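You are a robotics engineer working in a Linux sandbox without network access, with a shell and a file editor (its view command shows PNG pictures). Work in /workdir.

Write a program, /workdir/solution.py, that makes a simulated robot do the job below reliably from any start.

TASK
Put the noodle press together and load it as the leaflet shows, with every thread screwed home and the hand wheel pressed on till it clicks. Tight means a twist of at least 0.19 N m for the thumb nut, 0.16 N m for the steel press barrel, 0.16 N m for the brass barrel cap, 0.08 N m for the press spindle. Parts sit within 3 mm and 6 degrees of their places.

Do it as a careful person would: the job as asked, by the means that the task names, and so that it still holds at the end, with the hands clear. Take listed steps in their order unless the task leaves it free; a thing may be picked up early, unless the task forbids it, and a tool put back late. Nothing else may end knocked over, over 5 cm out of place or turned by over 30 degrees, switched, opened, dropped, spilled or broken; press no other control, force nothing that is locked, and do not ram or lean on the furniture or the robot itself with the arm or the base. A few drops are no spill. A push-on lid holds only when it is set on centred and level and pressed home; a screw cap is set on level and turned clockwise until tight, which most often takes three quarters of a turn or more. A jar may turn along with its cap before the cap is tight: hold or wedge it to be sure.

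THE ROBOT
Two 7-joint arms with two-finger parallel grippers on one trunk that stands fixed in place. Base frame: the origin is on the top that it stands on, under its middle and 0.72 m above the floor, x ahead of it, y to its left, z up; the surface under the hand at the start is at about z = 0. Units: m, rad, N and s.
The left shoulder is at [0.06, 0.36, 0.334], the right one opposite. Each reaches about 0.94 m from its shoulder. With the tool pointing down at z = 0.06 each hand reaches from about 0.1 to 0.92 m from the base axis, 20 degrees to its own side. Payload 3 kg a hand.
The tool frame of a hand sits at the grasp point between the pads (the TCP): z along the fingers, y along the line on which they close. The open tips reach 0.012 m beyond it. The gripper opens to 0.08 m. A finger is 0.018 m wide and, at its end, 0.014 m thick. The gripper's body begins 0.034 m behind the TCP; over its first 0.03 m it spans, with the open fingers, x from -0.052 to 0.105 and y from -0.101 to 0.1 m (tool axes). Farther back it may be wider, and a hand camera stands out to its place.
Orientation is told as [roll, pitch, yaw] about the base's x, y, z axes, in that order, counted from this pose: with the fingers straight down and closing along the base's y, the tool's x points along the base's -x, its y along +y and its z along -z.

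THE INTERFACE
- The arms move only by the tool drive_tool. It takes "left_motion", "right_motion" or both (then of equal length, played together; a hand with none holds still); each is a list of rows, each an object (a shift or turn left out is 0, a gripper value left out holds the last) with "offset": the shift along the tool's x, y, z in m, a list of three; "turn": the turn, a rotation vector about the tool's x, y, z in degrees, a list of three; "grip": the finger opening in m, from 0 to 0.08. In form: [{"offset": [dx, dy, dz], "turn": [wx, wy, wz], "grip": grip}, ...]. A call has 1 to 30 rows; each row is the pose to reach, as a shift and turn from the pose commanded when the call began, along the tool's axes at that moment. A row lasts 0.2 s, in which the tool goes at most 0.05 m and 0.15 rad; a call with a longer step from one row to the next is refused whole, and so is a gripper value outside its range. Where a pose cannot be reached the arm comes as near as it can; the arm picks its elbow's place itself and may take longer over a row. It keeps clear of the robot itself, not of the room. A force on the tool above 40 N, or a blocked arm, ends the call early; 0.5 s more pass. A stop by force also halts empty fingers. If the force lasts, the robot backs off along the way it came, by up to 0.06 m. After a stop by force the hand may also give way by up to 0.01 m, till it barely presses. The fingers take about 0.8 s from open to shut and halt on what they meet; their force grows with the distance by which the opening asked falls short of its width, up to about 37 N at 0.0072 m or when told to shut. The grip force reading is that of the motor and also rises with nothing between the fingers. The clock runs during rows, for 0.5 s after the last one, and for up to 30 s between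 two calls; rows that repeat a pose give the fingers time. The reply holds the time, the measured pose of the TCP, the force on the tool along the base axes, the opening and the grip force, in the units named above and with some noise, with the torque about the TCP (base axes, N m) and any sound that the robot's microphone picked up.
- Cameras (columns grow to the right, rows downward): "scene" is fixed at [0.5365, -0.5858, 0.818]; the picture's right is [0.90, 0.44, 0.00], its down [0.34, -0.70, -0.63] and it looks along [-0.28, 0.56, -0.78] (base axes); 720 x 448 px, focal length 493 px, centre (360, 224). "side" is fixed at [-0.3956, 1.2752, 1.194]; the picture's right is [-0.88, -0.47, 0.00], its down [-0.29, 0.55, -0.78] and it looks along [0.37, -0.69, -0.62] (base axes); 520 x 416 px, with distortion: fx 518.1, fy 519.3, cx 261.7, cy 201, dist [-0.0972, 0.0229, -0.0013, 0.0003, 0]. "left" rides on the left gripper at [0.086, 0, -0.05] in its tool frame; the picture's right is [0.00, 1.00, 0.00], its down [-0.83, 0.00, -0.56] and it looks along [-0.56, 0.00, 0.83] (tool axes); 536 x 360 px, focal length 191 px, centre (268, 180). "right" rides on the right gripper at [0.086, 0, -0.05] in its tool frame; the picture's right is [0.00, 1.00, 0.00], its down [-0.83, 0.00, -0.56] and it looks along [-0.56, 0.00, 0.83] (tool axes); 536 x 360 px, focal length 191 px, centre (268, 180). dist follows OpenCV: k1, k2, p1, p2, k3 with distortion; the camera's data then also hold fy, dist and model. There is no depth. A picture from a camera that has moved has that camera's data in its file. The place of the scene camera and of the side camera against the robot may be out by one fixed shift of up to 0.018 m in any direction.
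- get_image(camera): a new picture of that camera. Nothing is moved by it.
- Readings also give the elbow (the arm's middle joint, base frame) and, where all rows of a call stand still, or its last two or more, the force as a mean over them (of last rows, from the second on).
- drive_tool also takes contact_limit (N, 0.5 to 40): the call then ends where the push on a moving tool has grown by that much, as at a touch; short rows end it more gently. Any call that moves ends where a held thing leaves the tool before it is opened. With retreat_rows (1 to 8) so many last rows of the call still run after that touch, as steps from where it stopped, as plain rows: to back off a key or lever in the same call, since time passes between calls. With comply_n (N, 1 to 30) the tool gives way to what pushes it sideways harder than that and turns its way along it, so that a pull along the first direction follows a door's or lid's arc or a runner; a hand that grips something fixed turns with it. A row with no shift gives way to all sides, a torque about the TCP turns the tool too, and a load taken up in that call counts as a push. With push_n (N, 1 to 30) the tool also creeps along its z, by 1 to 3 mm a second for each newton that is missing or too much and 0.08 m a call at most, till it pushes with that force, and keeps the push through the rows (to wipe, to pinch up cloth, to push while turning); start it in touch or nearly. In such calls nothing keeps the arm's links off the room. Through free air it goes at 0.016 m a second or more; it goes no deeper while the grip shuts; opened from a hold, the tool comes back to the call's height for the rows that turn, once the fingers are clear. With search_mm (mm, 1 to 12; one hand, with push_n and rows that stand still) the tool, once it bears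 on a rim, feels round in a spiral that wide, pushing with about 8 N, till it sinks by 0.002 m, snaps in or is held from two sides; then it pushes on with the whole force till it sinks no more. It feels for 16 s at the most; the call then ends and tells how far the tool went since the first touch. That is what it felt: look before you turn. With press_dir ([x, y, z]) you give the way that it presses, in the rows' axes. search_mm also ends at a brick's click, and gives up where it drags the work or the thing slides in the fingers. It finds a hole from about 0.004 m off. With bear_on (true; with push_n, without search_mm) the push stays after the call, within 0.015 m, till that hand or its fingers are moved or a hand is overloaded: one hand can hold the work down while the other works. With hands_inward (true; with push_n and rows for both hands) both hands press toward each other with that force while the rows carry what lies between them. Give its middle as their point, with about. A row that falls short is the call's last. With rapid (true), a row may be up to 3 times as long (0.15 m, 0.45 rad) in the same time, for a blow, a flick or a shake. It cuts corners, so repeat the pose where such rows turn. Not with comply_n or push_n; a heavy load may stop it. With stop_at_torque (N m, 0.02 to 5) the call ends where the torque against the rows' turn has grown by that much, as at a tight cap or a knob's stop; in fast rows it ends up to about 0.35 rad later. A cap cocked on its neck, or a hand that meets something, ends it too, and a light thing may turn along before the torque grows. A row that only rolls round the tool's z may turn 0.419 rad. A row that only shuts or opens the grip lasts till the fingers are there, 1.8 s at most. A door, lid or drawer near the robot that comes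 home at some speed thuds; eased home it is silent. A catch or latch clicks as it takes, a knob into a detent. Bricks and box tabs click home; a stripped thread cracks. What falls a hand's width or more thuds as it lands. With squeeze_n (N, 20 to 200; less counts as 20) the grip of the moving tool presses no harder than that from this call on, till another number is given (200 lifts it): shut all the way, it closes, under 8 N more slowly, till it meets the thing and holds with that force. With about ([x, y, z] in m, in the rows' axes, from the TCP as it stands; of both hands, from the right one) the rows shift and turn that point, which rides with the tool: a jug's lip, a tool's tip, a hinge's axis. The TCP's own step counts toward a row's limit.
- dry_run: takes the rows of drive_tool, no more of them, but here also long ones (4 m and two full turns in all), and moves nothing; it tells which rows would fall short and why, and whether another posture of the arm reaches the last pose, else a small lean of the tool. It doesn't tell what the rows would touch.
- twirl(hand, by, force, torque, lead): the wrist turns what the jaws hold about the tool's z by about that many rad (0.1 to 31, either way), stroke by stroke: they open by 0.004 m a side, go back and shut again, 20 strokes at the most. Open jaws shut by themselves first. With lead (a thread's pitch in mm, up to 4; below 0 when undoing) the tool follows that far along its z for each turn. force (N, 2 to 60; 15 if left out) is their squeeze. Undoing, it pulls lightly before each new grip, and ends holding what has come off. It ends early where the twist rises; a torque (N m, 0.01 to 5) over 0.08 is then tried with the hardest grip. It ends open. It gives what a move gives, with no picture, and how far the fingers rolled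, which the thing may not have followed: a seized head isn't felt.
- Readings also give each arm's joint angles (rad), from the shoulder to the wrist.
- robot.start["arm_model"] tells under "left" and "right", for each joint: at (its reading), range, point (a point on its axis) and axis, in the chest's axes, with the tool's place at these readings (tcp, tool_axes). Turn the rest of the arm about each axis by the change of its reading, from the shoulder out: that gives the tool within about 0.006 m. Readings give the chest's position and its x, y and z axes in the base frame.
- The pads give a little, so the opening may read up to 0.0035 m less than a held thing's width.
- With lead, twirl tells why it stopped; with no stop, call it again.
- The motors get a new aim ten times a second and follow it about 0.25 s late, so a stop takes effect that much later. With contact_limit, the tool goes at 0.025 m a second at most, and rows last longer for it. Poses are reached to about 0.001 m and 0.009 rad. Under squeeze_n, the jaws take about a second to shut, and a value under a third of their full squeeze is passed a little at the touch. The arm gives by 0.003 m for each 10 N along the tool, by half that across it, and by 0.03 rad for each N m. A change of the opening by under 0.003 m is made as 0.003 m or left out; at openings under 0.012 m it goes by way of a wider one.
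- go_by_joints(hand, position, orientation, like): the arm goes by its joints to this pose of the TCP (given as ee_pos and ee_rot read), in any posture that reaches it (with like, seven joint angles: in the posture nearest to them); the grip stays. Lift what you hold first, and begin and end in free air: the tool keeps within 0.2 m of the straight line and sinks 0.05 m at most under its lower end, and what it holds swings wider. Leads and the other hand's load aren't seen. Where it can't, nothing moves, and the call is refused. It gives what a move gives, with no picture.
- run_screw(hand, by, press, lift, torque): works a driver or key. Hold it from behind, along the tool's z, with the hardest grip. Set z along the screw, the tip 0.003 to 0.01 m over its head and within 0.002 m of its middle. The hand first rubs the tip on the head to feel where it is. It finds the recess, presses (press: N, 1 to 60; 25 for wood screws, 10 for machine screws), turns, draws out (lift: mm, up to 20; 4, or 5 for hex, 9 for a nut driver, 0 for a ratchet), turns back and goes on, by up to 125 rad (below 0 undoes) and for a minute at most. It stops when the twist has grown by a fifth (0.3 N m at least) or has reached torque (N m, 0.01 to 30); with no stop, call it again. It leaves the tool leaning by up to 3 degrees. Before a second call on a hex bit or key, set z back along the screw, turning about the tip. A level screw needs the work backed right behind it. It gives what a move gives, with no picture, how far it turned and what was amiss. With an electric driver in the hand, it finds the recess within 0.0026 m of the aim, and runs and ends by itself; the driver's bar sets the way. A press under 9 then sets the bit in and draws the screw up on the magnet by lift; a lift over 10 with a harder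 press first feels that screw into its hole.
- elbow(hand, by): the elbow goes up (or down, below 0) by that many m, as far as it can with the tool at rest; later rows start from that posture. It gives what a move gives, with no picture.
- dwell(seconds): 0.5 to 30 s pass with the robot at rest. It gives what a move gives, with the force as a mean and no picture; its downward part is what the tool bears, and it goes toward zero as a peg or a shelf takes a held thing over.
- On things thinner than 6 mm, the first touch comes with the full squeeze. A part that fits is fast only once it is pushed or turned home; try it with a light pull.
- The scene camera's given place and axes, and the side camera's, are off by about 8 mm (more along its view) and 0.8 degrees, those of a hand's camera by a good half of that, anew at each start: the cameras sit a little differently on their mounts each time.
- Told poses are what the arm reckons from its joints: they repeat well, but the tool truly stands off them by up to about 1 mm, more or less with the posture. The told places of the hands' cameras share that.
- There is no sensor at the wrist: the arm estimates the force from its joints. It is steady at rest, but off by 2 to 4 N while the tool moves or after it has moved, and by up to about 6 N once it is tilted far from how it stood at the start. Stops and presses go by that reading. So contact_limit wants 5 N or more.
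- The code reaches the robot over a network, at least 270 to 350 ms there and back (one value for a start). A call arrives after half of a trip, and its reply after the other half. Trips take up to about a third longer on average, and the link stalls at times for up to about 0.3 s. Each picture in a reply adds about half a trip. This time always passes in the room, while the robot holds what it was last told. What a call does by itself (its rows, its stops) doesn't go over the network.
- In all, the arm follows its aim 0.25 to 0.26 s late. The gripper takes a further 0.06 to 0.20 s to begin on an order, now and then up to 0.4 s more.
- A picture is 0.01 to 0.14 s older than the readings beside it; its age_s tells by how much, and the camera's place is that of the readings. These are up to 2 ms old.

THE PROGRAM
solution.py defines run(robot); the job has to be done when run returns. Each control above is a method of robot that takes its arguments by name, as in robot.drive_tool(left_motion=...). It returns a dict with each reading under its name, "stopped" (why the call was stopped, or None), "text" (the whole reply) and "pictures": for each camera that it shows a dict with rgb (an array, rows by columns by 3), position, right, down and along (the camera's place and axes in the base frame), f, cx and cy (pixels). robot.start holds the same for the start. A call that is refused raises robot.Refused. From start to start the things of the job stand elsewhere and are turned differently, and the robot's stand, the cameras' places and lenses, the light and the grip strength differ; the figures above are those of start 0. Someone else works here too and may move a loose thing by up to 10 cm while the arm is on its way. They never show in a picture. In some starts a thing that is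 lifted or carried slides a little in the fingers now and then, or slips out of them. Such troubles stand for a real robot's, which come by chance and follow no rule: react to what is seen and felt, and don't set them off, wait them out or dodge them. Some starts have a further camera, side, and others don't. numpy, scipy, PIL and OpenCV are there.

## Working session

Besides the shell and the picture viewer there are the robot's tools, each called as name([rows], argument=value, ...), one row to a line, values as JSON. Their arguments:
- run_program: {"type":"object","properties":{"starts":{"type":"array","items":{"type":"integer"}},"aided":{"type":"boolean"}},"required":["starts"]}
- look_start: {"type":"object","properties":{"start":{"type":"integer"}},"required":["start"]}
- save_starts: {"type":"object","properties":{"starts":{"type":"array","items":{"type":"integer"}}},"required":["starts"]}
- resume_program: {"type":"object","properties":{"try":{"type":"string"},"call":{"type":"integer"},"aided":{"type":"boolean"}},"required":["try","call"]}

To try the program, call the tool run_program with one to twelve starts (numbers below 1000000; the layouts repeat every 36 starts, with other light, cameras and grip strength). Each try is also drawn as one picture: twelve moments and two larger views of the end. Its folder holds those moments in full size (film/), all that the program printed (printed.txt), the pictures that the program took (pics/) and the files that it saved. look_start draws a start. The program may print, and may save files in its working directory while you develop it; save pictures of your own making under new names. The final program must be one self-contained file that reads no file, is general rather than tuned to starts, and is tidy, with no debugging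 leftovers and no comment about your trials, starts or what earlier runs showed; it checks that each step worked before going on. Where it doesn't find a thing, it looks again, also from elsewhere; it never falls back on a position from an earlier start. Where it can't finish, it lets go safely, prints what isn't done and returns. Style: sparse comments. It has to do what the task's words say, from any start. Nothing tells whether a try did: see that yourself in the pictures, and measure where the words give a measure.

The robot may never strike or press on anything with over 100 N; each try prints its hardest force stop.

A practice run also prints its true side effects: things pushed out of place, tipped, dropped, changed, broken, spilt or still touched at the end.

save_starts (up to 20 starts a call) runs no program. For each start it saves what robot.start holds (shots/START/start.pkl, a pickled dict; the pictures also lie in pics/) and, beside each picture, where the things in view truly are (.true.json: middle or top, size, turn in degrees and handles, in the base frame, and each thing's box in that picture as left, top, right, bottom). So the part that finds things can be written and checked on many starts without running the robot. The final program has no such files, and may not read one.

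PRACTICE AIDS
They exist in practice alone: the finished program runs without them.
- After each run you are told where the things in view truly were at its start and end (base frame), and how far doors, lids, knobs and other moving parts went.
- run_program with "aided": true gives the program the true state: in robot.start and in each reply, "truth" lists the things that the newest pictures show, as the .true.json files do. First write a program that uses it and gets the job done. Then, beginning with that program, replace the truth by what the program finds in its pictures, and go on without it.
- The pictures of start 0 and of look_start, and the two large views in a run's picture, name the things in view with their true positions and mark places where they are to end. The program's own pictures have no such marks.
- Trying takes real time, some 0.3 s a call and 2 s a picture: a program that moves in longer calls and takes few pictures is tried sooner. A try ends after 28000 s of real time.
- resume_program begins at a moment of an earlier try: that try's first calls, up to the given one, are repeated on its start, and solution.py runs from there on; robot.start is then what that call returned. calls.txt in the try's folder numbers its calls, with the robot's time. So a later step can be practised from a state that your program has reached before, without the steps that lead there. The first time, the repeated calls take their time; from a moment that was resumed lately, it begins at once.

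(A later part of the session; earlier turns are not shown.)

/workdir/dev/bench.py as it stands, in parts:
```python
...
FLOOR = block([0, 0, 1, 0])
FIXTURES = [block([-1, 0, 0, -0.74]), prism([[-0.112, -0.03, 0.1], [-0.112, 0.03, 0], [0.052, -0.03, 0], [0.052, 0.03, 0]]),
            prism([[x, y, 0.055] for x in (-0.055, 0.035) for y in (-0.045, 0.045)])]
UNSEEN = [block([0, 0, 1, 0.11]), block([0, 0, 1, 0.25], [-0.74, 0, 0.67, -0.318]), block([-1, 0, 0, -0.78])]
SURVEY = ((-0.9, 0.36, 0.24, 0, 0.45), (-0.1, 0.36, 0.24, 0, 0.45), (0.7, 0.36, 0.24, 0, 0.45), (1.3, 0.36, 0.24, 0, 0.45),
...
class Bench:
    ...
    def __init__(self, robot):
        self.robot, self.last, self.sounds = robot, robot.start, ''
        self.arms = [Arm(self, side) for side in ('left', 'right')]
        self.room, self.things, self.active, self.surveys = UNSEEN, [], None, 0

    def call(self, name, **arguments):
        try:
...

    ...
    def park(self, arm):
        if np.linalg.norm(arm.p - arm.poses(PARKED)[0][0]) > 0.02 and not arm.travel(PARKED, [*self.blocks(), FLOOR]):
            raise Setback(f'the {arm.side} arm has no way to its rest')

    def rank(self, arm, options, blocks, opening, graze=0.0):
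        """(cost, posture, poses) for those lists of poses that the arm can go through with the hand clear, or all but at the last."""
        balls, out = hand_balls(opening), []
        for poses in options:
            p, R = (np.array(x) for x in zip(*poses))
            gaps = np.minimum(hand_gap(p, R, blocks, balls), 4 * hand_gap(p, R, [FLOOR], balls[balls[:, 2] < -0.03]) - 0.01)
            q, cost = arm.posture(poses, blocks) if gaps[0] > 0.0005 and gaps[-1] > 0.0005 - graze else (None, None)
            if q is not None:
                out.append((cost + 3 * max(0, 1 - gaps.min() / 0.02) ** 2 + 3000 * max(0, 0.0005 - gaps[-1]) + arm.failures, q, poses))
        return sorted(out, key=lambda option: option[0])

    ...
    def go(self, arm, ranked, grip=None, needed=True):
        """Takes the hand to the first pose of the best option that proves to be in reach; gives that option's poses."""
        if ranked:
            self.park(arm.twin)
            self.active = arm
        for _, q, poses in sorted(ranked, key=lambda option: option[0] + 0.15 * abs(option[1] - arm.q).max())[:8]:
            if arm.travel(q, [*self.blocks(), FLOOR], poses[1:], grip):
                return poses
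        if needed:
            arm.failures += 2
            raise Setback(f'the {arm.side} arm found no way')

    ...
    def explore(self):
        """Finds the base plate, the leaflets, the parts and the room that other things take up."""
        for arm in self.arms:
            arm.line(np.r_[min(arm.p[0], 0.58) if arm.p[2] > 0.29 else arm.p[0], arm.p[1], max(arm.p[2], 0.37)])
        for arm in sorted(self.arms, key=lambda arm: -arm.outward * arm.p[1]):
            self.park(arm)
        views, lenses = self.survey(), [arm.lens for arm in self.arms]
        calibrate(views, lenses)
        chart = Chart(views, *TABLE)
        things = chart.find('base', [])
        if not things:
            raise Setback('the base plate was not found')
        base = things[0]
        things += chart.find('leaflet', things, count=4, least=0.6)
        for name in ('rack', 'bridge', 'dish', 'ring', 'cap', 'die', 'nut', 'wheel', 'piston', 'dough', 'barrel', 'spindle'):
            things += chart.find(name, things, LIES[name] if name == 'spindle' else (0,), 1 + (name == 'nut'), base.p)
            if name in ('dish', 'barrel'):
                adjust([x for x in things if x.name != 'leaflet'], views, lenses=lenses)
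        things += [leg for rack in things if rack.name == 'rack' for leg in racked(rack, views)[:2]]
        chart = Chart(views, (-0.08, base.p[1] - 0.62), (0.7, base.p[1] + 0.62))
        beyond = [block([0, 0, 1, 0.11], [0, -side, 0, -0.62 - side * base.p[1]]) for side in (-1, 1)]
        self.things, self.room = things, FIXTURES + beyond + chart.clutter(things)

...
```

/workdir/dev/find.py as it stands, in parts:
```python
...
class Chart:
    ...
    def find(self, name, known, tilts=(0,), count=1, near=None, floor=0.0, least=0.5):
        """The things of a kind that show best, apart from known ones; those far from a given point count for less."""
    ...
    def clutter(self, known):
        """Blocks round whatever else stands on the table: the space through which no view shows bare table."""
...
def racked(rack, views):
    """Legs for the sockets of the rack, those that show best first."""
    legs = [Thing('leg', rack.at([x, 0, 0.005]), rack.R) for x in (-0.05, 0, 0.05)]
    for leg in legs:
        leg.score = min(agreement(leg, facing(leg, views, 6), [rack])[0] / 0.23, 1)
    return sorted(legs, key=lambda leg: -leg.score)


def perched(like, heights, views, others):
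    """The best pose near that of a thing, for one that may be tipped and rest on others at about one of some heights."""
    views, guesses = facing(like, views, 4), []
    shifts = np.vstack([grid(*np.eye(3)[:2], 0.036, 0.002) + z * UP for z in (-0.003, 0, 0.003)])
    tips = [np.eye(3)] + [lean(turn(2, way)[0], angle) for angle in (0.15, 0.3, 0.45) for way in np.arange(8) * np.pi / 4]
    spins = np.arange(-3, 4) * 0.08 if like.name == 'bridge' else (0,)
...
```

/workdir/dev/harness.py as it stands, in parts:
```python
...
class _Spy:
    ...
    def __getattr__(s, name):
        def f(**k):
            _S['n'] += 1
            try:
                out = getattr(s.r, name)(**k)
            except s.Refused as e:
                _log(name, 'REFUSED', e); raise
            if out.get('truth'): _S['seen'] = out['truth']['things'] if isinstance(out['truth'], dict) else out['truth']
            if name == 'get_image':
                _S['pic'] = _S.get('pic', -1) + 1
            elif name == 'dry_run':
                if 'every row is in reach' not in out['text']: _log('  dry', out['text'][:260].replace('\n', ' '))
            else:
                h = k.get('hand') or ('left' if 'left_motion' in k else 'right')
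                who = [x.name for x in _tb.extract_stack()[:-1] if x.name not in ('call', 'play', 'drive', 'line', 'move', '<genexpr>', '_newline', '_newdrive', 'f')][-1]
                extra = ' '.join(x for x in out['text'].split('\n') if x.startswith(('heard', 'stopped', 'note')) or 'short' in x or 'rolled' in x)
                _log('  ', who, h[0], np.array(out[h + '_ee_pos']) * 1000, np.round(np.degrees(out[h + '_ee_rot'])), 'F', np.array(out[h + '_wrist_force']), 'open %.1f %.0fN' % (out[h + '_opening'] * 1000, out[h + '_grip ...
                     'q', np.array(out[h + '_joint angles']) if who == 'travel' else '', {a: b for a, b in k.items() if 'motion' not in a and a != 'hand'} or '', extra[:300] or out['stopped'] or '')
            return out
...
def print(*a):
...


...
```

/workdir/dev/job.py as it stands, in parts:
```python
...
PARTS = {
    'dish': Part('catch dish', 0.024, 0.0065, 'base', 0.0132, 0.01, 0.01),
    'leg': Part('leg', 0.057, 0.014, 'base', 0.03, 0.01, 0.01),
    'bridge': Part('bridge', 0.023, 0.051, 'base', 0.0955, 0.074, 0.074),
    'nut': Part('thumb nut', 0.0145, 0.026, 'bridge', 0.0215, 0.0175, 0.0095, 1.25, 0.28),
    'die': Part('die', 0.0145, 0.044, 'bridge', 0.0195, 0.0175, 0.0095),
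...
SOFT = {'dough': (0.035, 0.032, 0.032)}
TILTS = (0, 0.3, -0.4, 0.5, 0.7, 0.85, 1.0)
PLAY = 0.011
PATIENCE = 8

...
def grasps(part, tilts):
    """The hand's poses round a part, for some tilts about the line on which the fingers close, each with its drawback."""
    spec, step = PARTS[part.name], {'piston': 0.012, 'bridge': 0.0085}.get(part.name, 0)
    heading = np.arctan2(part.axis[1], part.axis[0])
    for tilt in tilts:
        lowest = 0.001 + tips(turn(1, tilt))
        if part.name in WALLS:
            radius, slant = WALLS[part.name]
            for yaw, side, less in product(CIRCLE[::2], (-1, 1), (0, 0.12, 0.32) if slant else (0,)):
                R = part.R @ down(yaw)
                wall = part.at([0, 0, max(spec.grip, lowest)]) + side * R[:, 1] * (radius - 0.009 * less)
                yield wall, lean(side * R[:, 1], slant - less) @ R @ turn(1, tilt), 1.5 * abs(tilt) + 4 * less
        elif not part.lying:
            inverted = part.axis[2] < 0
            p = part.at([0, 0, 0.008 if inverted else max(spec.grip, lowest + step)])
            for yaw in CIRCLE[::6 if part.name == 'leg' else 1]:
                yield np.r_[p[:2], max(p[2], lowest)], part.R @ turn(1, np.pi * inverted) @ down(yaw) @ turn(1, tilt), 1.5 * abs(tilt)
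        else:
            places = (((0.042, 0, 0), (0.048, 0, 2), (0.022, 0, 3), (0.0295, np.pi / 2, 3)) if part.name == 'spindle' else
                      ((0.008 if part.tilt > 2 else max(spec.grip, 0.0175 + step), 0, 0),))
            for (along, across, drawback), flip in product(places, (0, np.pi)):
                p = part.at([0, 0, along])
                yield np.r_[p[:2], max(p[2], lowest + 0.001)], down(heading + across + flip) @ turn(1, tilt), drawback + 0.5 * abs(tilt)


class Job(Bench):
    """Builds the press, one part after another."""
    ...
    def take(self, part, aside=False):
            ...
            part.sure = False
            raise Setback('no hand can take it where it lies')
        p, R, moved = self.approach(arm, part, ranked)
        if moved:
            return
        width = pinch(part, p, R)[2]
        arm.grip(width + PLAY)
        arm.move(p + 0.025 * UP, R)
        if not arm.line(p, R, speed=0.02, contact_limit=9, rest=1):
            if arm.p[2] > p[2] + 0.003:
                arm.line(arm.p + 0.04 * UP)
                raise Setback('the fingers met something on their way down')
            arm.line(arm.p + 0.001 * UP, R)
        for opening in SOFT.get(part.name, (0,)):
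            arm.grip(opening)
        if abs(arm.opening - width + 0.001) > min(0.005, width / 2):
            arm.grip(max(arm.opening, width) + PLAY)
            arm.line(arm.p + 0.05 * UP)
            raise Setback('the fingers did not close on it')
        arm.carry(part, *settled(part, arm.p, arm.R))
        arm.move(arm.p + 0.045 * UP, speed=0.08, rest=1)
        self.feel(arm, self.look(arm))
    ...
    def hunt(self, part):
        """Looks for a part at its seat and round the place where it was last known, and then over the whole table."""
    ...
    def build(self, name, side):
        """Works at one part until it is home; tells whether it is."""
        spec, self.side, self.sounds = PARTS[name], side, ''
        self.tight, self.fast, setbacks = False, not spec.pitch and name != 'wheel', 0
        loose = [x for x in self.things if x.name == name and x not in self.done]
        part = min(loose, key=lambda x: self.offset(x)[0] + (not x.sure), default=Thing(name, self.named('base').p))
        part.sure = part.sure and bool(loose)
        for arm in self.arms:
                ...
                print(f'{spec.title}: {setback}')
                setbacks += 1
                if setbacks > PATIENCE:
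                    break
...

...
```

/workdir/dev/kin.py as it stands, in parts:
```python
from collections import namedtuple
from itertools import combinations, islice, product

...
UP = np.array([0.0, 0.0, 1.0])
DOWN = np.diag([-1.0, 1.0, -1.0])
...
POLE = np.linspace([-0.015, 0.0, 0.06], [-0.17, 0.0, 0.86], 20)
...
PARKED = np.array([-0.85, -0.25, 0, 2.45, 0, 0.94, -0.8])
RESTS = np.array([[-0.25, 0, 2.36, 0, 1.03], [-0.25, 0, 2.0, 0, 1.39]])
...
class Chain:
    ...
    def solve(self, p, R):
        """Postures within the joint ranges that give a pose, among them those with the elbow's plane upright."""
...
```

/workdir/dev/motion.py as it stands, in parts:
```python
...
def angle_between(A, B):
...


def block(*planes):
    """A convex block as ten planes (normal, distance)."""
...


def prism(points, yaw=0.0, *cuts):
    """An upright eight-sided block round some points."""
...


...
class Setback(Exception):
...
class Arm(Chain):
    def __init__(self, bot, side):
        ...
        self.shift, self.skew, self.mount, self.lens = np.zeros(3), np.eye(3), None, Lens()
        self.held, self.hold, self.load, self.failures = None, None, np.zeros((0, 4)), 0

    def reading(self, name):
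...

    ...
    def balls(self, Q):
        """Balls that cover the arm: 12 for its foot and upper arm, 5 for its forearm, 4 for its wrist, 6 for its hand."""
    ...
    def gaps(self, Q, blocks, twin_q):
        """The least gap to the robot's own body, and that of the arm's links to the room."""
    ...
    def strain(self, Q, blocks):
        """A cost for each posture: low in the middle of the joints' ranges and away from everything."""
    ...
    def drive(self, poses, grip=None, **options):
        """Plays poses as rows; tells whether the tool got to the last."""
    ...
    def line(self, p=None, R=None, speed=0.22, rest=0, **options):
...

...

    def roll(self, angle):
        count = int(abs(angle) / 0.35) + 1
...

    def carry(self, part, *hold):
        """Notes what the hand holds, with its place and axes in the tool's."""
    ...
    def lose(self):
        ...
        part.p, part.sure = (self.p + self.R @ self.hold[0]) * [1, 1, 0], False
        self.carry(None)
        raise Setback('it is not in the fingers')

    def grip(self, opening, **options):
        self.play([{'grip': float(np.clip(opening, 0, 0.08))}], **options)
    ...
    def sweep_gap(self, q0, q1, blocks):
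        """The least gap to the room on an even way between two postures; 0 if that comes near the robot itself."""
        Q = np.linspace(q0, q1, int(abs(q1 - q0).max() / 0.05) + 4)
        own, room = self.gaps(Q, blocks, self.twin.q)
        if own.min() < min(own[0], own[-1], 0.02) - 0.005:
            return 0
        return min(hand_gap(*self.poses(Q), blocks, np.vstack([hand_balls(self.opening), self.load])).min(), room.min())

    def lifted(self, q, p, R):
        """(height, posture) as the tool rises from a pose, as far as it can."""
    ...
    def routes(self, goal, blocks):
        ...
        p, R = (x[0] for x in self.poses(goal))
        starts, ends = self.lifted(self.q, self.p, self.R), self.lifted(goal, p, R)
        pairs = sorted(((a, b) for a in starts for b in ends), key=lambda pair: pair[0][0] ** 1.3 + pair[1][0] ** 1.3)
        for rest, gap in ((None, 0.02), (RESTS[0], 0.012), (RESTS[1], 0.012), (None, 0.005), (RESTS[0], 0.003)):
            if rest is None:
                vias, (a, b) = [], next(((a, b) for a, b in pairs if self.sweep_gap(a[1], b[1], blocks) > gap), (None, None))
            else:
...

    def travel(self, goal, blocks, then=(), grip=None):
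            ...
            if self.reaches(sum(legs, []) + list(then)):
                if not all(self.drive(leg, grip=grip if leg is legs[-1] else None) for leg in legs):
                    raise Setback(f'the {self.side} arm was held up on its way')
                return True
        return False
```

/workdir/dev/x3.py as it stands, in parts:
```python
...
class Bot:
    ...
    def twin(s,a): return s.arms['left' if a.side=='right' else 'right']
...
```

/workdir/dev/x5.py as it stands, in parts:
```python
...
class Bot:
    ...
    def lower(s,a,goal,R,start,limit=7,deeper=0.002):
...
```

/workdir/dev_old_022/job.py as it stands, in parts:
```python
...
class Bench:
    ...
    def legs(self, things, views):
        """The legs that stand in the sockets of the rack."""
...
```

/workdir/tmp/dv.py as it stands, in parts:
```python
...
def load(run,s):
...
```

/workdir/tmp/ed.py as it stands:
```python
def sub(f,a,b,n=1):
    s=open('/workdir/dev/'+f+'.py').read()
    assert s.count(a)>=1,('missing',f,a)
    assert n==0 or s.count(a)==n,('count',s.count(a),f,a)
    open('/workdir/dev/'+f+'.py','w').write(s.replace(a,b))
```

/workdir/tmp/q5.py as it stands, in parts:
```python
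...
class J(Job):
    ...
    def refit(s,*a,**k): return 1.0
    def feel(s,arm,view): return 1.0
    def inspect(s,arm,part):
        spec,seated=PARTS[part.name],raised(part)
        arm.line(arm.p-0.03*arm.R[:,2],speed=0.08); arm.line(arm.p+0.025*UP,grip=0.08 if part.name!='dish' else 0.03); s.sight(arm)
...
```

```bash
cd /workdir && cat > tmp/w5.py <<'EOF'
import os,sys,pickle; os.chdir('/workdir')
for f in ('kin','motion','vision','shapes','find','bench','job'): exec(open(f'dev/{f}.py').read())
np.set_printoptions(precision=2,suppress=True,linewidth=200)
class R: pass
def mk(s):
    r=R(); r.start=pickle.load(open(f'shots/{s%36}/start.pkl','rb')); return Job(r)
cases=[(0,'left',[92,-205.2,42.3],[0,-23,-105]),(0,'left',[100,-189.1,68],[0,-21,-100]),(0,'left',[102.9,-185.2,65.7],[0,-20,-99]),(0,'left',[83.5,-180.1,42.6],[0,-23,-105]),(0,'right',[197.9,91.8,23.2],[0,-17,15]),
(0,'left',[262.8,-366,175.1],[5,-2,-48]),(0,'right',[123,-232.9,68],[-39,31,3]),(0,'left',[175.7,224.3,69.4],[-4,48,-127]),(0,'left',[175.7,224.3,69.4],[42,28,-59]),(0,'right',[171.7,-256.5,66.3],[-11,48,-15])]
for s,side,p,e in cases:
    j=mk(s); a=j.arms[side=='right']; p=np.array(p)/1000; Rm=Rotation.from_euler('xyz',e,degrees=True).as_matrix()@DOWN
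    Q=a.solve(p,Rm); Q=Q[(abs(Q[:,2])<1.3)&(abs(Q[:,4])<1.45)]
    print(side,p,e,len(Q))
    for q in Q[::max(1,len(Q)//6)]:
        c,r=a.balls(q); c=c[0]; o,orad=a.twin.balls(PARKED); o=np.vstack([o[0],POLE]); orad=np.r_[orad+0.028,np.full(len(POLE),0.04)]
        d1=np.linalg.norm(c[17:,None]-c[:12],axis=-1)-r[17:,None]-r[:12]; d2=np.linalg.norm(c[10:,None]-o,axis=-1)-r[10:,None]-orad
        i1=np.unravel_index(d1.argmin(),d1.shape); i2=np.unravel_index(d2.argmin(),d2.shape)
        print('   q',q,'own %.0f'%(d1.min()*1000),(i1[0]+17,i1[1]),'other %.0f'%(d2.min()*1000),(i2[0]+10,i2[1],len(o)-20),'cost %.1f'%a.strain(q[None],[])[0])
EOF
python3 tmp/w5.py 2>&1 | sed 's/np.int64//g'
```

```text
left [ 0.09 -0.21  0.04] [0, -23, -105] 47
   q [ 1.61  0.57  0.03  2.16  1.41  0.06 -1.6 ] own 289 ((18), (2)) other -0 ((18), (30), 27) cost inf
   q [ 1.27  0.6   0.36  2.25  0.93 -0.1  -1.25] own 273 ((18), (2)) other 20 ((17), (30), 27) cost 2.4
   q [ 1.2   0.59  0.37  2.31  0.53 -0.13 -0.9 ] own 272 ((18), (1)) other 21 ((17), (30), 27) cost 2.1
   q [ 1.18  0.59  0.32  2.34  0.13 -0.14 -0.55] own 287 ((18), (1)) other 31 ((26), (5), 27) cost 1.0
   q [ 1.17  0.6   0.26  2.33 -0.27 -0.14 -0.2 ] own 292 ((17), (2)) other 31 ((26), (5), 27) cost 1.0
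   q [ 1.15  0.61  0.22  2.29 -0.67 -0.12  0.15] own 304 ((17), (2)) other 31 ((26), (5), 27) cost 1.2
   q [ 1.06  0.64  0.26  2.22 -1.08 -0.08  0.5 ] own 322 ((17), (10)) other 31 ((26), (5), 27) cost 1.5
left [ 0.1  -0.19  0.07] [0, -21, -100] 45
   q [ 1.97  0.51 -0.35  2.25  1.39  0.19 -1.4 ] own 265 ((18), (9)) other -7 ((14), (36), 27) cost inf
   q [ 1.42  0.47  0.18  2.33  0.87 -0.03 -1.05] own 260 ((18), (2)) other 15 ((17), (31), 27) cost 2.7
   q [ 1.29  0.48  0.26  2.39  0.45 -0.07 -0.7 ] own 265 ((18), (2)) other 26 ((17), (31), 27) cost 1.4
   q [ 1.22  0.48  0.25  2.41  0.03 -0.08 -0.35] own 280 ((17), (3)) other 50 ((17), (30), 27) cost 0.3
   q [ 1.17  0.49  0.23  2.39 -0.39 -0.07  0.  ] own 285 ((17), (3)) other 52 ((26), (5), 27) cost 0.5
   q [ 1.07  0.51  0.27  2.34 -0.81 -0.04  0.35] own 297 ((17), (10)) other 52 ((26), (5), 27) cost 0.8
   q [ 0.76  0.6   0.55  2.26 -1.29  0.11  0.7 ] own 303 ((17), (8)) other 52 ((26), (5), 27) cost 1.3
left [ 0.1  -0.19  0.07] [0, -20, -99] 44
   q [ 1.98  0.51 -0.36  2.26  1.35  0.19 -1.35] own 261 ((18), (9)) other -7 ((14), (36), 27) cost inf
   q [ 1.46  0.47  0.14  2.34  0.84 -0.02 -1.  ] own 259 ((18), (2)) other 16 ((17), (31), 27) cost 2.5
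   q [ 1.32  0.47  0.23  2.39  0.42 -0.06 -0.65] own 265 ((18), (2)) other 29 ((17), (31), 27) cost 1.2
   q [ 1.24  0.47  0.23  2.41 -0.01 -0.07 -0.3 ] own 279 ((17), (3)) other 53 ((17), (30), 27) cost 0.2
   q [ 1.17  0.49  0.22  2.39 -0.43 -0.06  0.05] own 284 ((17), (3)) other 55 ((26), (5), 27) cost 0.5
   q [ 1.04  0.51  0.29  2.34 -0.86 -0.01  0.4 ] own 298 ((17), (10)) other 55 ((26), (5), 27) cost 0.8
   q [ 0.62  0.66  0.68  2.26 -1.38  0.21  0.75] own 296 ((17), (8)) other 55 ((26), (5), 27) cost 1.5
left [ 0.08 -0.18  0.04] [0, -23, -105] 52
   q [ 1.26  0.58  0.42  2.23  1.41 -0.13 -1.7 ] own 271 ((18), (8)) other -21 ((18), (30), 27) cost inf
   q [ 1.15  0.59  0.5   2.32  0.96 -0.18 -1.3 ] own 249 ((18), (2)) other -2 ((17), (31), 27) cost inf
   q [ 1.14  0.57  0.44  2.39  0.53 -0.19 -0.9 ] own 246 ((18), (2)) other 2 ((17), (30), 27) cost inf
   q [ 1.17  0.56  0.33  2.43  0.08 -0.19 -0.5 ] own 264 ((18), (1)) other 27 ((17), (30), 27) cost 1.2
   q [ 1.21  0.56  0.21  2.41 -0.36 -0.19 -0.1 ] own 268 ((17), (2)) other 54 ((26), (5), 27) cost 0.4
   q [ 1.23  0.57  0.11  2.35 -0.8  -0.19  0.3 ] own 286 ((17), (2)) other 54 ((26), (5), 27) cost 0.6
   q [ 1.21  0.59  0.09  2.26 -1.24 -0.17  0.7 ] own 308 ((19), (11)) other 54 ((26), (5), 27) cost 0.8
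right [0.2  0.09 0.02] [0, -17, 15] 37
   q [ 2.52  0.92 -0.93  2.38  1.35  0.4   0.25] own 247 ((17), (9)) other -76 ((14), (34), 27) cost inf
   q [ 2.2   0.67 -0.65  2.45  0.86  0.12  0.55] own 242 ((17), (9)) other -23 ((13), (36), 27) cost inf
   q [ 2.06  0.6  -0.58  2.5   0.47  0.06  0.85] own 232 ((17), (9)) other -8 ((18), (30), 27) cost inf
   q [ 1.97  0.56 -0.56  2.52  0.08  0.03  1.15] own 227 ((17), (9)) other 5 ((18), (30), 27) cost 3.9
   q [ 1.87  0.53 -0.53  2.51 -0.3   0.04  1.45] own 226 ((18), (2)) other 33 ((18), (30), 27) cost 1.2
   q [ 1.71  0.5  -0.44  2.48 -0.69  0.09  1.75] own 217 ((18), (2)) other 65 ((18), (30), 27) cost 1.1
   q [ 1.32  0.46 -0.11  2.41 -1.11  0.22  2.05] own 221 ((18), (2)) other 70 ((24), (27), 27) cost 2.6
left [ 0.26 -0.37  0.18] [5, -2, -48] 18
   q [ 1.95  1.2  -1.16  1.16  0.97  1.34  0.1 ] own 391 ((18), (11)) other -58 ((16), (8), 27) cost inf
   q [ 1.77  0.97 -0.71  1.2   0.52  1.17  0.25] own 396 ((18), (11)) other -42 ((17), (8), 27) cost inf
   q [ 1.54  0.86 -0.33  1.22  0.17  1.11  0.4 ] own 397 ((17), (11)) other -30 ((17), (8), 27) cost inf
   q [ 1.28  0.83  0.06  1.22 -0.15  1.11  0.55] own 397 ((17), (11)) other -17 ((17), (8), 27) cost inf
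   q [ 1.02  0.89  0.47  1.2  -0.5   1.17  0.7 ] own 398 ((17), (11)) other -5 ((17), (8), 27) cost inf
   q [ 0.77  1.08  0.95  1.17 -0.93  1.33  0.85] own 398 ((17), (11)) other 8 ((17), (8), 27) cost 4.4
right [ 0.12 -0.23  0.07] [-39, 31, 3] 39
   q [ 2.84  1.08 -1.28  2.84  1.01  1.56  0.  ] own 41 ((25), (0)) other 10 ((14), (34), 27) cost 6.7
   q [ 2.65  0.56 -1.27  2.89  0.67  1.17  0.3 ] own 41 ((25), (0)) other 49 ((13), (37), 27) cost 2.5
   q [ 2.33  0.22 -1.12  2.93  0.3   1.    0.6 ] own 41 ((25), (0)) other 85 ((18), (31), 27) cost 2.1
   q [ 0.26  0.12  0.77  2.94 -0.09  0.97  0.9 ] own 41 ((25), (0)) other 114 ((18), (31), 27) cost 1.5
   q [-0.38  0.39  1.24  2.91 -0.47  1.06  1.2 ] own 41 ((25), (0)) other 117 ((23), (27), 27) cost 2.0
   q [-0.58  0.8   1.27  2.87 -0.82  1.31  1.5 ] own 41 ((25), (0)) other 117 ((23), (27), 27) cost 2.0
   q [-0.8   1.46  1.25  2.81 -1.15  1.85  1.8 ] own 41 ((25), (0)) other 117 ((23), (27), 27) cost 2.5
left [0.18 0.22 0.07] [-4, 48, -127] 10
   q [-2.7   1.73 -1.02  2.91  1.3   1.66 -1.6 ] own 24 ((18), (9)) other 57 ((19), (30), 27) cost inf
   q [-2.8   1.55 -1.07  2.92  1.22  1.48 -1.55] own 20 ((18), (9)) other 57 ((19), (30), 27) cost 5.7
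   q [ 2.66  0.16 -1.28  3.01 -0.57  0.82 -0.3 ] own 41 ((17), (9)) other 57 ((19), (30), 27) cost 3.9
   q [ 2.51  0.11 -1.15  3.   -0.64  0.85 -0.25] own 42 ((23), (1)) other 57 ((19), (30), 27) cost 3.3
   q [ 2.09  0.06 -0.77  2.99 -0.71  0.89 -0.2 ] own 42 ((23), (1)) other 57 ((19), (30), 27) cost 2.6
   q [ 0.94  0.05  0.35  2.98 -0.77  0.93 -0.15] own 42 ((23), (1)) other 57 ((19), (30), 27) cost 2.0
   q [ 0.25  0.1   1.02  2.98 -0.84  0.98 -0.1 ] own 42 ((23), (1)) other 57 ((19), (30), 27) cost 2.6
   q [ 0.02  0.18  1.22  2.97 -0.91  1.04 -0.05] own 42 ((23), (1)) other 57 ((19), (30), 27) cost 2.7
   q [-0.09  0.26  1.3   2.96 -0.98  1.11  0.  ] own 42 ((23), (1)) other 57 ((19), (30), 27) cost 2.7
   q [ 1.32  0.05 -0.01  2.99 -0.75  0.92 -0.16] own 42 ((23), (1)) other 57 ((19), (30), 27) cost 1.7
left [0.18 0.22 0.07] [42, 28, -59] 12
   q [-2.77  1.61 -1.05  2.91  1.23  1.54 -0.6 ] own 24 ((18), (9)) other 54 ((19), (30), 27) cost 5.4
   q [ 2.73  0.22 -1.29  3.01 -0.47  0.8   0.6 ] own 29 ((24), (1)) other 54 ((19), (30), 27) cost 4.8
   q [ 2.5   0.13 -1.12  2.99 -0.61  0.85  0.7 ] own 29 ((24), (1)) other 54 ((19), (30), 27) cost 3.7
   q [ 1.37  0.06 -0.06  2.98 -0.74  0.93  0.8 ] own 29 ((24), (1)) other 54 ((19), (30), 27) cost 2.2
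   q [ 0.15  0.15  1.1   2.96 -0.88  1.03  0.9 ] own 29 ((24), (1)) other 54 ((19), (30), 27) cost 3.1
   q [-0.1   0.33  1.29  2.94 -1.02  1.18  1.  ] own 29 ((24), (1)) other 54 ((19), (30), 27) cost 3.1
right [ 0.17 -0.26  0.07] [-11, 48, -15] 38
   q [ 2.29  1.67 -1.27  2.8   1.36  2.28 -0.55] own 36 ((25), (0)) other -61 ((12), (32), 27) cost inf
   q [ 1.8   0.34 -1.21  2.91  0.76  1.14 -0.05] own 36 ((25), (0)) other 169 ((12), (39), 27) cost 2.3
   q [0.12 0.09 0.3  2.95 0.37 0.94 0.25] own 36 ((25), (0)) other 234 ((26), (27), 27) cost 1.5
   q [-0.97  0.31  1.21  2.97 -0.03  0.89  0.55] own 36 ((25), (0)) other 234 ((26), (27), 27) cost 2.4
   q [-1.18  0.58  1.24  2.95 -0.43  0.96  0.85] own 36 ((25), (0)) other 234 ((26), (27), 27) cost 2.5
   q [-1.36  0.94  1.21  2.91 -0.81  1.18  1.15] own 34 ((18), (8)) other 234 ((26), (27), 27) cost 2.4
   q [-1.61  1.58  1.15  2.84 -1.17  1.72  1.45] own 36 ((25), (0)) other 234 ((26), (27), 27) cost 2.7
```

```bash
cd /workdir && python3 - <<'EOF'
import pickle,numpy as np
s=pickle.load(open('shots/0/start.pkl','rb'))
print(np.array(s['arm_model']['left']['range']).round(2).tolist())
EOF
diff -r dev dev_old_025 | head -20; ls runs/024_start0/film; grep -n "blocked" runs/02[2345]_*/log.txt | cut -c1-60,100-260 | head -20
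```

```text
[[-2.86, 2.86], [-1.73, 1.73], [-2.86, 2.86], [0.1, 3.04], [-2.86, 2.86], [-0.58, 3.12], [-3.65, 2.08]]
diff -r dev/shapes.py dev_old_025/shapes.py
5c5
<     'leaflet': [Ramp(210, 172, 243)],
---
>     'leaflet': [Ramp(210, 218, 242)],
diff -r dev/vision.py dev_old_025/vision.py
111,112c111
<             stand = np.vstack([self.cloud(), self.at([[0.235, -0.21, 0], [0.235, 0.21, 0]])])
<             return [prism(stand, self.yaw, np.r_[slope, slope @ self.p]) + [0, 0, 0, 0.006]]
---
>             return [prism(self.cloud(), self.yaw, np.r_[slope, slope @ self.p])]
00_0s.png
01_35s.png
02_81s.png
03_146s.png
04_207s.png
05_319s.png
06_442s.png
07_806s.png
08_1010s.png
09_1193s.png
10_1468s.png
11_1702s.png
runs/022_start0/log.txt:601: 481 1189.8    _newline r [197.9-0.6 -0.4] open 53.4 0N q   stopped in row 2 (right hand): the arm was blocked (arm near the robot's body); the commanded pose is now the measured one
runs/024_start0/log.txt:858: 708 1560.5    take l [  92.  -23  2.8  0.4] open 44.9 0N q  {'contact_limit': 9} stopped in row 7 (left hand): the arm was blocked (arm near the robot's body); the commanded pose is now the me
runs/024_start0/log.txt:883: 726 1585.2    travel l [ 100.  .2 2.4 1.5] open 32.2 0N q [ 1.2  0.5  0.3  2.4 -0.2 -0.1 -0.1]  stopped in row 3 (left hand): the arm was blocked (arm near the robot's body); the commanded pos
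runs/024_start0/log.txt:886: 728 1588.0    travel l [ 100.  0.4  1.4  0.5] open 32.2 1N q [ 1.2  0.5  0.3  2.4 -0.2 -0.1 -0.1]  stopped in row 2 (left hand): the arm was blocked (arm near the robot's body); the commanded 
runs/024_start0/log.txt:889: 730 1591.2    travel l [ 102.9 2.4 0.9] open 32.2 0N q [ 1.2  0.5  0.2  2.4 -0.2 -0.1 -0.1]  stopped in row 2 (left hand): the arm was blocked (arm near the robot's body); the commanded pose i
runs/025_start6/log.txt:860: 723 1486.2    _newdrive r [ 5041.3 -1.2 -1. ] open 80.0 0N q   stopped in row 15 (right hand): the arm was blocked (hand on something outside); the commanded pose is now the measured one
runs/025_start6/log.txt:866: 727 1494.3    _newdrive r [ 5090.3 -0.1 -1.2] open 80.0 0N q   stopped in row 1 (right hand): the arm was blocked (hand on something outside); the commanded pose is now the measured one
runs/025_start6/log.txt:869: 729 1497.5    _newdrive r [ 5090.2 -0.1 -1.3] open 80.0 0N q   stopped in row 1 (right hand): the arm was blocked (hand on something outside); the commanded pose is now the measured one
runs/025_start6/log.txt:872: 731 1500.6    _newdrive r [ 5090.  -0.7 -1.4] open 80.0 0N q   stopped in row 1 (right hand): the arm was blocked (hand on something outside); the commanded pose is now the measured one
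runs/025_start6/log.txt:875: 733 1503.6    _newdrive r [ 5080.1 -0.3 -1.3] open 80.0 0N q   stopped in row 1 (right hand): the arm was blocked (hand on something outside); the commanded pose is now the measured one
runs/025_start6/log.txt:878: 735 1506.6    _newdrive r [ 498.9 0.5 0. ] open 80.0 0N q   stopped in row 1 (right hand): the arm was blocked (hand on something outside); the commanded pose is now the measured one
```

```bash
cd /workdir && python3 - <<'EOF'
exec(open('/workdir/tmp/ed.py').read())
# leaflets and wall
sub('bench',"FIXTURES = [block([-1, 0, 0, -0.74]), prism(","FIXTURES = [prism(")
sub('bench',"[-0.74, 0, 0.67, -0.318]","[-0.819, 0, 0.574, -0.342]")
sub('bench',"things += chart.find('leaflet', things, count=4, least=0.6)",
 "leaflets = [x for x in chart.find('leaflet', things, count=6, least=0.55) if 0.27 < x.p[0] < 0.6]\n        things += leaflets")
sub('bench',"        self.things, self.room = things, FIXTURES + beyond + chart.clutter(things)",
 "        wall = block([-1, 0, 0, -max([x.p[0] for x in leaflets] + [0.43]) - 0.235])\n        self.things, self.room = things, FIXTURES + beyond + [wall] + chart.clutter(things)")
# routes
sub('motion',"self.held, self.hold, self.load, self.failures = None, None, np.zeros((0, 4)), 0",
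 "self.held, self.hold, self.load = None, None, np.zeros((0, 4))\n        self.failures, self.wary = 0, False")
sub('motion','''between two postures; 0 if that comes near the robot itself."""''','''between two postures; -1 if that comes near the robot itself."""''')
sub('motion',"- 0.005:\n            return 0\n","- 0.005:\n            return -1\n")
sub('motion',"""        starts, ends = self.lifted(self.q, self.p, self.R), self.lifted(goal, p, R)
        pairs = sorted(((a, b) for a in starts for b in ends), key=lambda pair: pair[0][0] ** 1.3 + pair[1][0] ** 1.3)
        for rest, gap in ((None, 0.02), (RESTS[0], 0.012), (RESTS[1], 0.012), (None, 0.005), (RESTS[0], 0.003)):
            if rest is None:
""","""        lifts = self.lifted(self.q, self.p, self.R), self.lifted(goal, p, R)
        tight = min([0.004] + [self.sweep_gap(x[-1][1], x[-1][1], blocks) for x in lifts]) - 0.002
        plans = (None, 0.02), (RESTS[0], 0.012), (RESTS[1], 0.012), (None, 0.005), (RESTS[0], tight), (None, tight)
        for least, (rest, gap) in product((0.08, 0) if self.wary else (0,), plans):
            starts, ends = ([x for x in lift if x[0] >= least] or lift[-1:] for lift in lifts)
            if rest is None:
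                pairs = sorted(product(starts, ends), key=lambda pair: pair[0][0] ** 1.3 + pair[1][0] ** 1.3)
""")
sub('motion',"""                if not all(self.drive(leg, grip=grip if leg is legs[-1] else None) for leg in legs):
                    raise Setback(f'the {self.side} arm was held up on its way')
                return True
""","""                for leg in legs:
                    way = [(self.p, self.R)] + leg
                    self.wary = not self.drive(leg, grip=grip if leg is legs[-1] else None)
                    if self.wary:
                        here = np.argmin([np.linalg.norm(p - self.p) + 0.2 * angle_between(R, self.R) for p, R in way])
                        self.failures += 1
                        self.line(*way[max(here - 1, 0)], speed=0.1)
                        raise Setback(f'the {self.side} arm was held up on its way')
                return True
""")
sub('motion',"""        self.carry(None)
        raise Setback('it is not in the fingers')
""","""        self.carry(None)
        self.grip(self.opening + PLAY)
        raise Setback('it is not in the fingers')
""")
sub('job',"PLAY = 0.011\n","")
sub('kin',"POLE = ","PLAY = 0.011\nPOLE = ")
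sub('motion',"""    def roll(self, angle):""","""    def lower(self, p, R):
        \"\"\"Goes slowly to a pose; tells whether it got there. A touch counts once it is felt twice at one place.\"\"\"
        for _ in range(4):
            before = self.p
            if self.line(p, R, speed=0.02, contact_limit=9, rest=1) or np.linalg.norm(self.p - p) < 0.003:
                return True
            if np.linalg.norm(self.p - before) < 0.002:
                break
        return False

    def roll(self, angle):""")
# posture
sub('bench',"""            raise Setback(f'the {arm.side} arm has no way to its rest')
""","""            raise Setback(f'the {arm.side} arm has no way to its rest')
        if abs(arm.q - PARKED).max() > 1 and not arm.held:
            with suppress(Setback):
                self.call('go_by_joints', hand=arm.side, position=list(arm.reading('ee_pos')),
                          orientation=list(arm.reading('ee_rot')), like=list(PARKED))
""")
sub('kin',"from itertools import","from contextlib import suppress\nfrom itertools import")
sub('bench',"""            self.park(arm.twin)
            self.active = arm
        for _, q, poses in sorted(ranked, key=lambda option: option[0] + 0.15 * abs(option[1] - arm.q).max())[:8]:
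""","""            self.park(arm.twin)
            self.active = arm
            if abs(arm.q[2]) > 1.8 and not arm.held:
                self.park(arm)
        for _, q, poses in sorted(ranked, key=lambda option: option[0] + 0.15 * abs(option[1] - arm.q).max())[:8]:
            self.aim = arm, *poses[-1]
""")
sub('bench',"""        self.room, self.things, self.active, self.surveys = UNSEEN, [], None, 0
""","""        self.room, self.things, self.active, self.surveys = UNSEEN, [], None, 0
        self.aim, self.shunned = None, []
""")
sub('bench',"""                out.append((cost + 3 * max(0, 1 - gaps.min() / 0.02) ** 2 + 3000 * max(0, 0.0005 - gaps[-1]) + arm.failures, q, poses))
""","""                cost += 3 * max(0, 1 - gaps.min() / 0.02) ** 2 + 3000 * max(0, 0.0005 - gaps[-1]) + arm.failures
                cost += sum(hand is arm and np.linalg.norm(at - p[-1]) < 0.02 and angle_between(axes, R[-1]) < 0.4
                            for hand, at, axes in self.shunned)
                out.append((cost, q, poses))
""")
sub('job',"""        if not arm.line(p, R, speed=0.02, contact_limit=9, rest=1):
            if arm.p[2] > p[2] + 0.003:
                arm.line(arm.p + 0.04 * UP)
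                raise Setback('the fingers met something on their way down')
            arm.line(arm.p + 0.001 * UP, R)
""","""        if not arm.lower(p, R):
            arm.line(arm.p + 0.04 * UP)
            raise Setback('the fingers met something on their way down')
        if self.last['stopped']:
            arm.line(arm.p + 0.001 * UP, R)
""")
sub('job',"""        arm.line(p, R, speed=0.02, contact_limit=9, rest=1)
        if part.name == 'wheel':""","""        arm.lower(p, R)
        if part.name == 'wheel':""")
sub('job',"""                setbacks += 1
""","""                setbacks, self.shunned = setbacks + 1, self.shunned + [self.aim] * bool(self.aim)
""")
sub('job',"spec, self.side, self.sounds = PARTS[name], side, ''","spec, self.side, self.sounds, self.shunned = PARTS[name], side, '', []")
sub('job',"((0.008 if part.tilt > 2 else max(spec.grip, 0.0175 + step), 0, 0),))","((0.008 if part.tilt > 2 else 0.026 if part.name in SOFT else max(spec.grip, 0.0175 + step), 0, 0),))")
sub('harness',"""'q', np.array(out[h + '_joint angles']) if who == 'travel' else '',""","""'q', np.array(out[h + '_joint angles']) if who in ('travel', 'park') else '',""")
sub('harness',"'move', '<genexpr>',","'move', 'lower', '<genexpr>',")
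EOF
(OMP_NUM_THREADS=1 python3 tmp/u10.py "range(36,54)" > tmp/o1.txt 2>&1 &  OMP_NUM_THREADS=1 python3 tmp/u10.py "range(54,72)" > tmp/o2.txt 2>&1; wait); cat tmp/o1.txt tmp/o2.txt | cut -c1-200
```

```text
36 31s 91 leaf 3 leg [0.6 0.5] sc [1.0, 1.0] | nut [0.1 0.5] sc [1.08, 1.01] | spindle [0.6] sc [0.93]
37 30s 87 leaf 3 leg [1.  0.9] sc [1.0, 1.0] | nut [0.9 1.1] sc [1.03, 1.02] | spindle [1.5] sc [0.96]
38 30s 90 leaf 2 leg [0.5 0.5] sc [1.0, 0.8] | nut [1.1 0.9] sc [1.06, 0.96] | spindle [0.4] sc [0.99]
39 30s 99 leaf 3 leg [2.1 2.3] sc [1.0, 0.93] | nut [2.  1.3] sc [1.1, 0.95] | spindle [2.1] sc [1.1]
40 30s 77 leaf 3 leg [1.2 1.3] sc [0.95, 0.8] | nut [1.8 1. ] sc [1.09, 1.05] | spindle [1.5] sc [1.13]
41 31s 93 leaf 2 leg [0.1 0.3] sc [1.0, 1.0] | nut [0.2 0.5] sc [1.13, 1.08] | spindle [0.5] sc [1.15]
42 31s 99 leaf 3 leg [0.3 0.4] sc [0.75, 0.66] | nut [1.3 0.7] sc [1.05, 1.02] | spindle [0.2] sc [0.98]
43 30s 73 leaf 3 leg [1.6 1.4] sc [1.0, 1.0] | nut [2.1 1.5] sc [1.1, 1.09] | spindle [1.1] sc [1.04]
44 32s 94 leaf 3 leg [1.2 1.2] sc [1.0, 1.0] | nut [0.9 0.6] sc [1.06, 1.06] | spindle [1.9] sc [0.89]
45 30s 101 leaf 3 leg [2.2 2.8] sc [1.0, 1.0] | nut [2.  1.1] sc [1.05, 1.02] | spindle [1.5] sc [1.19]
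46 29s 89 leaf 3 leg [1.9 2.1] sc [1.0, 1.0] | nut [0.9 1.5] sc [1.07, 0.98] | spindle [1.6] sc [0.99]
47 30s 95 leaf 3 leg [1.7 1.4] sc [1.0, 0.99] | nut [1.  1.4] sc [1.09, 1.03] | spindle [1.4] sc [0.7]
48 31s 82 leaf 2 leg [1.5 1.2] sc [0.83, 0.82] | nut [1.4 1.2] sc [1.03, 1.01] | spindle [0.3] sc [1.14]
49 31s 91 leaf 3 leg [2.1 2.3] sc [1.0, 0.97] | nut [1.1 1.9] sc [1.0, 0.95] | spindle [3.] sc [1.0]
50 32s 88 leaf 3 leg [1.9 1.6] sc [1.0, 1.0] | nut [1.7 1.6] sc [1.08, 1.06] | spindle [2.1] sc [0.8]
51 31s 105 leaf 3 leg [0.8 0.8] sc [1.0, 1.0] | nut [0.8 0.6] sc [1.1, 0.91] | spindle [1.3] sc [1.14]
52 32s 92 leaf 2 leg [1.3 1.5] sc [1.0, 1.0] | nut [0.8] sc [1.05, 0.96] | spindle [1.4] sc [0.88]
53 31s 91 leaf 3 leg [2.4 2. ] sc [1.0, 1.0] | nut [1.2 1.8] sc [1.1, 1.04] | spindle [1.9] sc [1.15]
54 31s 83 leaf 3 leg [0.6 1.3] sc [1.0, 0.91] | nut [0.5 1.8] sc [1.08, 1.04] | spindle [0.9] sc [1.02]
55 30s 101 leaf 3 leg [1.5 1. ] sc [1.0, 1.0] | nut [0.3 1.4] sc [1.07, 1.05] | spindle [0.5] sc [1.14]
56 31s 96 leaf 3 leg [1.6 1.1] sc [1.0, 1.0] | nut [0.7 1.1] sc [1.07, 1.03] | spindle [0.9] sc [1.21]
57 30s 86 leaf 3 leg [0.5 0.4] sc [0.97, 0.86] | nut [0.4 0.6] sc [1.11, 1.06] | spindle [0.4] sc [1.15]
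58 29s 96 leaf 3 leg [1.7 1.1] sc [1.0, 1.0] | nut [1.3 1. ] sc [1.15, 1.1] | spindle [1.2] sc [1.14]
59 31s 78 leaf 3 leg [1.4 1.3] sc [1.0, 1.0] | nut [1.8 1.2] sc [1.09, 1.08] | spindle [1.4] sc [1.0]
60 31s 111 leaf 3 leg [1.1 1. ] sc [1.0, 1.0] | nut [0.7 0.9] sc [1.12, 1.11] | spindle [0.5] sc [1.14]
61 29s 92 leaf 2 leg [0.5 0.4] sc [1.0, 1.0] | nut [0.5 0.6] sc [1.1, 1.02] | spindle [1.] sc [1.07]
62 32s 88 leaf 3 leg [1.2 0.9] sc [0.99, 0.94] | nut [0.8 0.5] sc [1.09, 1.04] | spindle [1.] sc [1.31]
63 30s 104 leaf 3 leg [0.6 0.5] sc [1.0, 1.0] | nut [0.4 0.7] sc [1.03, 1.03] | spindle [0.5] sc [0.91]
64 30s 89 leaf 3 leg [1.1 0.9] sc [1.0, 1.0] | nut [2.  0.6] sc [1.02, 0.81] | spindle [1.8] sc [0.9]
65 30s 97 leaf 2 leg [2.  1.1] sc [0.77, 0.72] | nut [1.4 0.3] sc [1.05, 0.93] | spindle [1.9] sc [0.95]
66 31s 93 leaf 3 leg [0.8 0.4] sc [1.0, 1.0] | nut [0.6 1.2] sc [1.08, 1.06] | spindle [0.8] sc [1.16]
67 30s 86 leaf 2 leg [2.8 1.9] sc [1.0, 0.87] | nut [2.9 3.6] sc [0.96, 0.77] | spindle [1.4] sc [1.22]
68 32s 103 leaf 2 leg [0.4 0.5] sc [0.99, 0.93] | nut [1.5 0.6] sc [1.1, 1.09] | spindle [1.7] sc [0.86]
69 31s 78 leaf 3 leg [0.2 0.5] sc [1.0, 1.0] | nut [0.6 0.4] sc [1.07, 1.07] | spindle [0.9] sc [1.01]
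70 32s 94 leaf 3 leg [1.8 1.1] sc [1.0, 0.95] | nut [1.3 0.8] sc [1.1, 1.07] | spindle [1.4] sc [1.1]
71 32s 85 leaf 3 leg [1.9 1.3] sc [1.0, 1.0] | nut [1.5 0.6] sc [1.09, 1.05] | spindle [1.6] sc [1.12]
```

```bash
cd /workdir && (OMP_NUM_THREADS=1 timeout 560 python3 tmp/q5.py "range(36,54)" > tmp/o1.txt 2>&1 &  OMP_NUM_THREADS=1 timeout 560 python3 tmp/q5.py "range(54,72)" > tmp/o2.txt 2>&1; wait); cat tmp/o1.txt tmp/o2.txt | cut -c1-330
```

```text
36 0 OK cpu 51 sim 1383 calls 581 pics 148 r l l l r r l relay die 0 l l l l relay dough 0 l r l l relay spindle 80 r r
37 1 OK cpu 14 sim 1281 calls 508 pics 128 r l r r r r r r l l r l r r
38 2 OK cpu 52 sim 1397 calls 579 pics 145 l l r l l l r r r relay barrel 0 l r r r relay cap 0 l l relay spindle 80 r r
39 3 OK cpu 44 sim 1359 calls 568 pics 145 l l l l r l relay nut 0 l l l l l r l relay cap 0 l l relay spindle 80 l l
40 4 OK cpu 16 sim 1277 calls 518 pics 132 l l r r r r l relay die 0 r r r l l l l l
Traceback (most recent call last):
  File "/workdir/tmp/q5.py", line 58, in <module>
    if not job.build(*step): ok=False; job.notes.append('FAILED '+step[0]); break
           ~~~~~~~~~^^^^^^^
  File "<string>", line 430, in build
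  File "<string>", line 374, in hunt
  File "<string>", line 349, in seek
  File "<string>", line 55, in __init__
AttributeError: 'NoneType' object has no attribute 'sharpness'
54 18 OK cpu 16 sim 1246 calls 511 pics 134 l l r r r l l relay die 0 l l l l l l l r
55 19 OK cpu 52 sim 1348 calls 554 pics 139 l l l l l r l l l l l relay piston 0 r l [spindle: the left arm found no way] r relay spindle 80 l r
56 20 OK cpu 61 sim 1403 calls 579 pics 145 l l l l r l l relay die 0 l r r r l l l relay spindle 80 r r relay wheel 0 r
57 21 OK cpu 39 sim 1279 calls 524 pics 135 l l r r r r r r l l r l l relay spindle 80 l l
58 22 OK cpu 57 sim 1401 calls 579 pics 140 l l r r r relay nut 0 r l relay nut 0 r l l l l r l r relay spindle 80 l l
59 23 OK cpu 44 sim 1341 calls 553 pics 140 l l r r r relay nut 0 r l r r r r r l r relay spindle 80 l l
60 24 OK cpu 43 sim 1444 calls 606 pics 147 l l r r r r relay nut 0 r l relay die 0 r l l l r l relay cap 0 r r relay spindle 80 l l
61 25 OK cpu 29 sim 1443 calls 600 pics 152 l l r r l l r r relay ring 0 r r l l relay piston 0 l r relay cap 0 r r l relay wheel 0 r
62 26 OK cpu 12 sim 1257 calls 502 pics 128 l l r r r r r r l l l l r l
63 27 OK cpu 38 sim 1320 calls 543 pics 137 r r r r r r l l l l relay dough 0 l l l r relay spindle 80 r r
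64 28 OK cpu 42 sim 1313 calls 543 pics 139 r r r r r r relay nut 0 r l l l l l l l relay spindle 80 l r
65 29 OK cpu 61 sim 1429 calls 604 pics 151 r l l l l l relay nut 0 l l l l r relay dough 0 r l r l relay spindle 80 r l relay wheel 0 l
66 30 OK cpu 40 sim 1302 calls 539 pics 137 l l l l r r l l l l l r l relay spindle 80 r r relay wheel 0 r
```

```bash
cd /workdir && python3 - <<'EOF'
s=open('tmp/q5.py').read()
s=s.replace("    def feel(s,arm,view): return 1.0\n","    def feel(s,arm,view): return 1.0\n    def hunt(s,part): part.sure=True\n")
open('tmp/q5.py','w').write(s)
EOF
(OMP_NUM_THREADS=1 nohup python3 tmp/q5.py "list(range(42,54))+list(range(67,72))" > tmp/o1.txt 2>&1 &) ; OMP_NUM_THREADS=1 timeout 500 python3 tmp/q5.py "[41]" v | cut -c1-400; python3 - <<'EOF'
import pickle,numpy as np
W,room=pickle.load(open('/workdir/tmp/world41.pkl','rb'))
for n,p,R in W: print(n,(p*1000).round(),round(np.degrees(np.arctan2(R[1,0],R[0,0]))))
EOF
```

```text
41 5 BAD cpu 3 sim 131 calls 69 pics 18 l [leg: no hand can take it where it lies] [leg: no hand can take it where it lies] FAILED leg
base [ 315. -400.    0.] 90
leaflet [ 495. -441.    0.] 0
leaflet [478. 272.   0.] 0
rack [ 372. -228.    0.] 113
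bridge [ 425. -441.    0.] 80
dish [ 240. -258.    0.] 0
ring [ 357. -750.    0.] 0
cap [ 157. -462.    0.] 0
die [ 294. -555.    0.] 0
nut [ 105. -217.    0.] 0
nut [ 101. -123.    0.] 0
wheel [ 382. -586.    0.] 0
piston [ 200. -645.    0.] 0
dough [  95. -551.    0.] 0
barrel [ 494. -764.    0.] 0
spindle [ 484. -167.    6.] 31
leg [ 353. -182.    5.] 113
leg [ 372. -228.    5.] 113
```

```bash
cd /workdir && cat tmp/plan_map.py; python3 tmp/plan_map.py "[41,47,52,67]"
```

```text
exec(open('/workdir/tmp/dv.py').read())
ims=[]
for s in eval(sys.argv[1]):
    W,room=pickle.load(open(f'tmp/world{s}.pkl','rb')); T=[Thing(*x) for x in W]; b=T[0]
    im=np.full((480,640,3),255,np.uint8); y0=b.p[1]+0.53
    px=lambda P: np.c_[(y0-P[:,1])*600,(0.68-P[:,0])*600].astype(np.int32)
    X,Y=np.meshgrid(0.68-np.arange(480)/600,y0-np.arange(640)/600,indexing='ij'); P=np.dstack([X,Y,0*X+0.01])
    for bl in room: im[((P@bl[:,:3].T-bl[:,3]).max(-1)<0)]=(255,200,200)
    for t in T:
        cv2.polylines(im,[cv2.convexHull(px(t.cloud()))],True,(0,0,200) if t.name=='spindle' else (0,0,0)); cv2.putText(im,t.name[:4],tuple(px(t.middle[None])[0]-[12,0]),0,0.35,(200,0,0))
    for y in (0.36,-0.36): cv2.circle(im,tuple(px(np.array([[0.06,y,0]]))[0]),47,(0,150,0),2); cv2.rectangle(im,*map(tuple,px(np.array([[0.02,y+0.097,0],[-0.095,y-0.097,0]]))),(0,150,0))
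    sp=[t for t in T if t.name=='spindle'][0]
    cv2.putText(im,f'{s%36} sp {sp.p[:2].round(3)} {np.degrees(np.arctan2(sp.axis[1],sp.axis[0])):.0f}',(5,15),0,0.5,(0,0,0)); ims.append(im)
sheet(ims,2,'tmp/lay.png')
```

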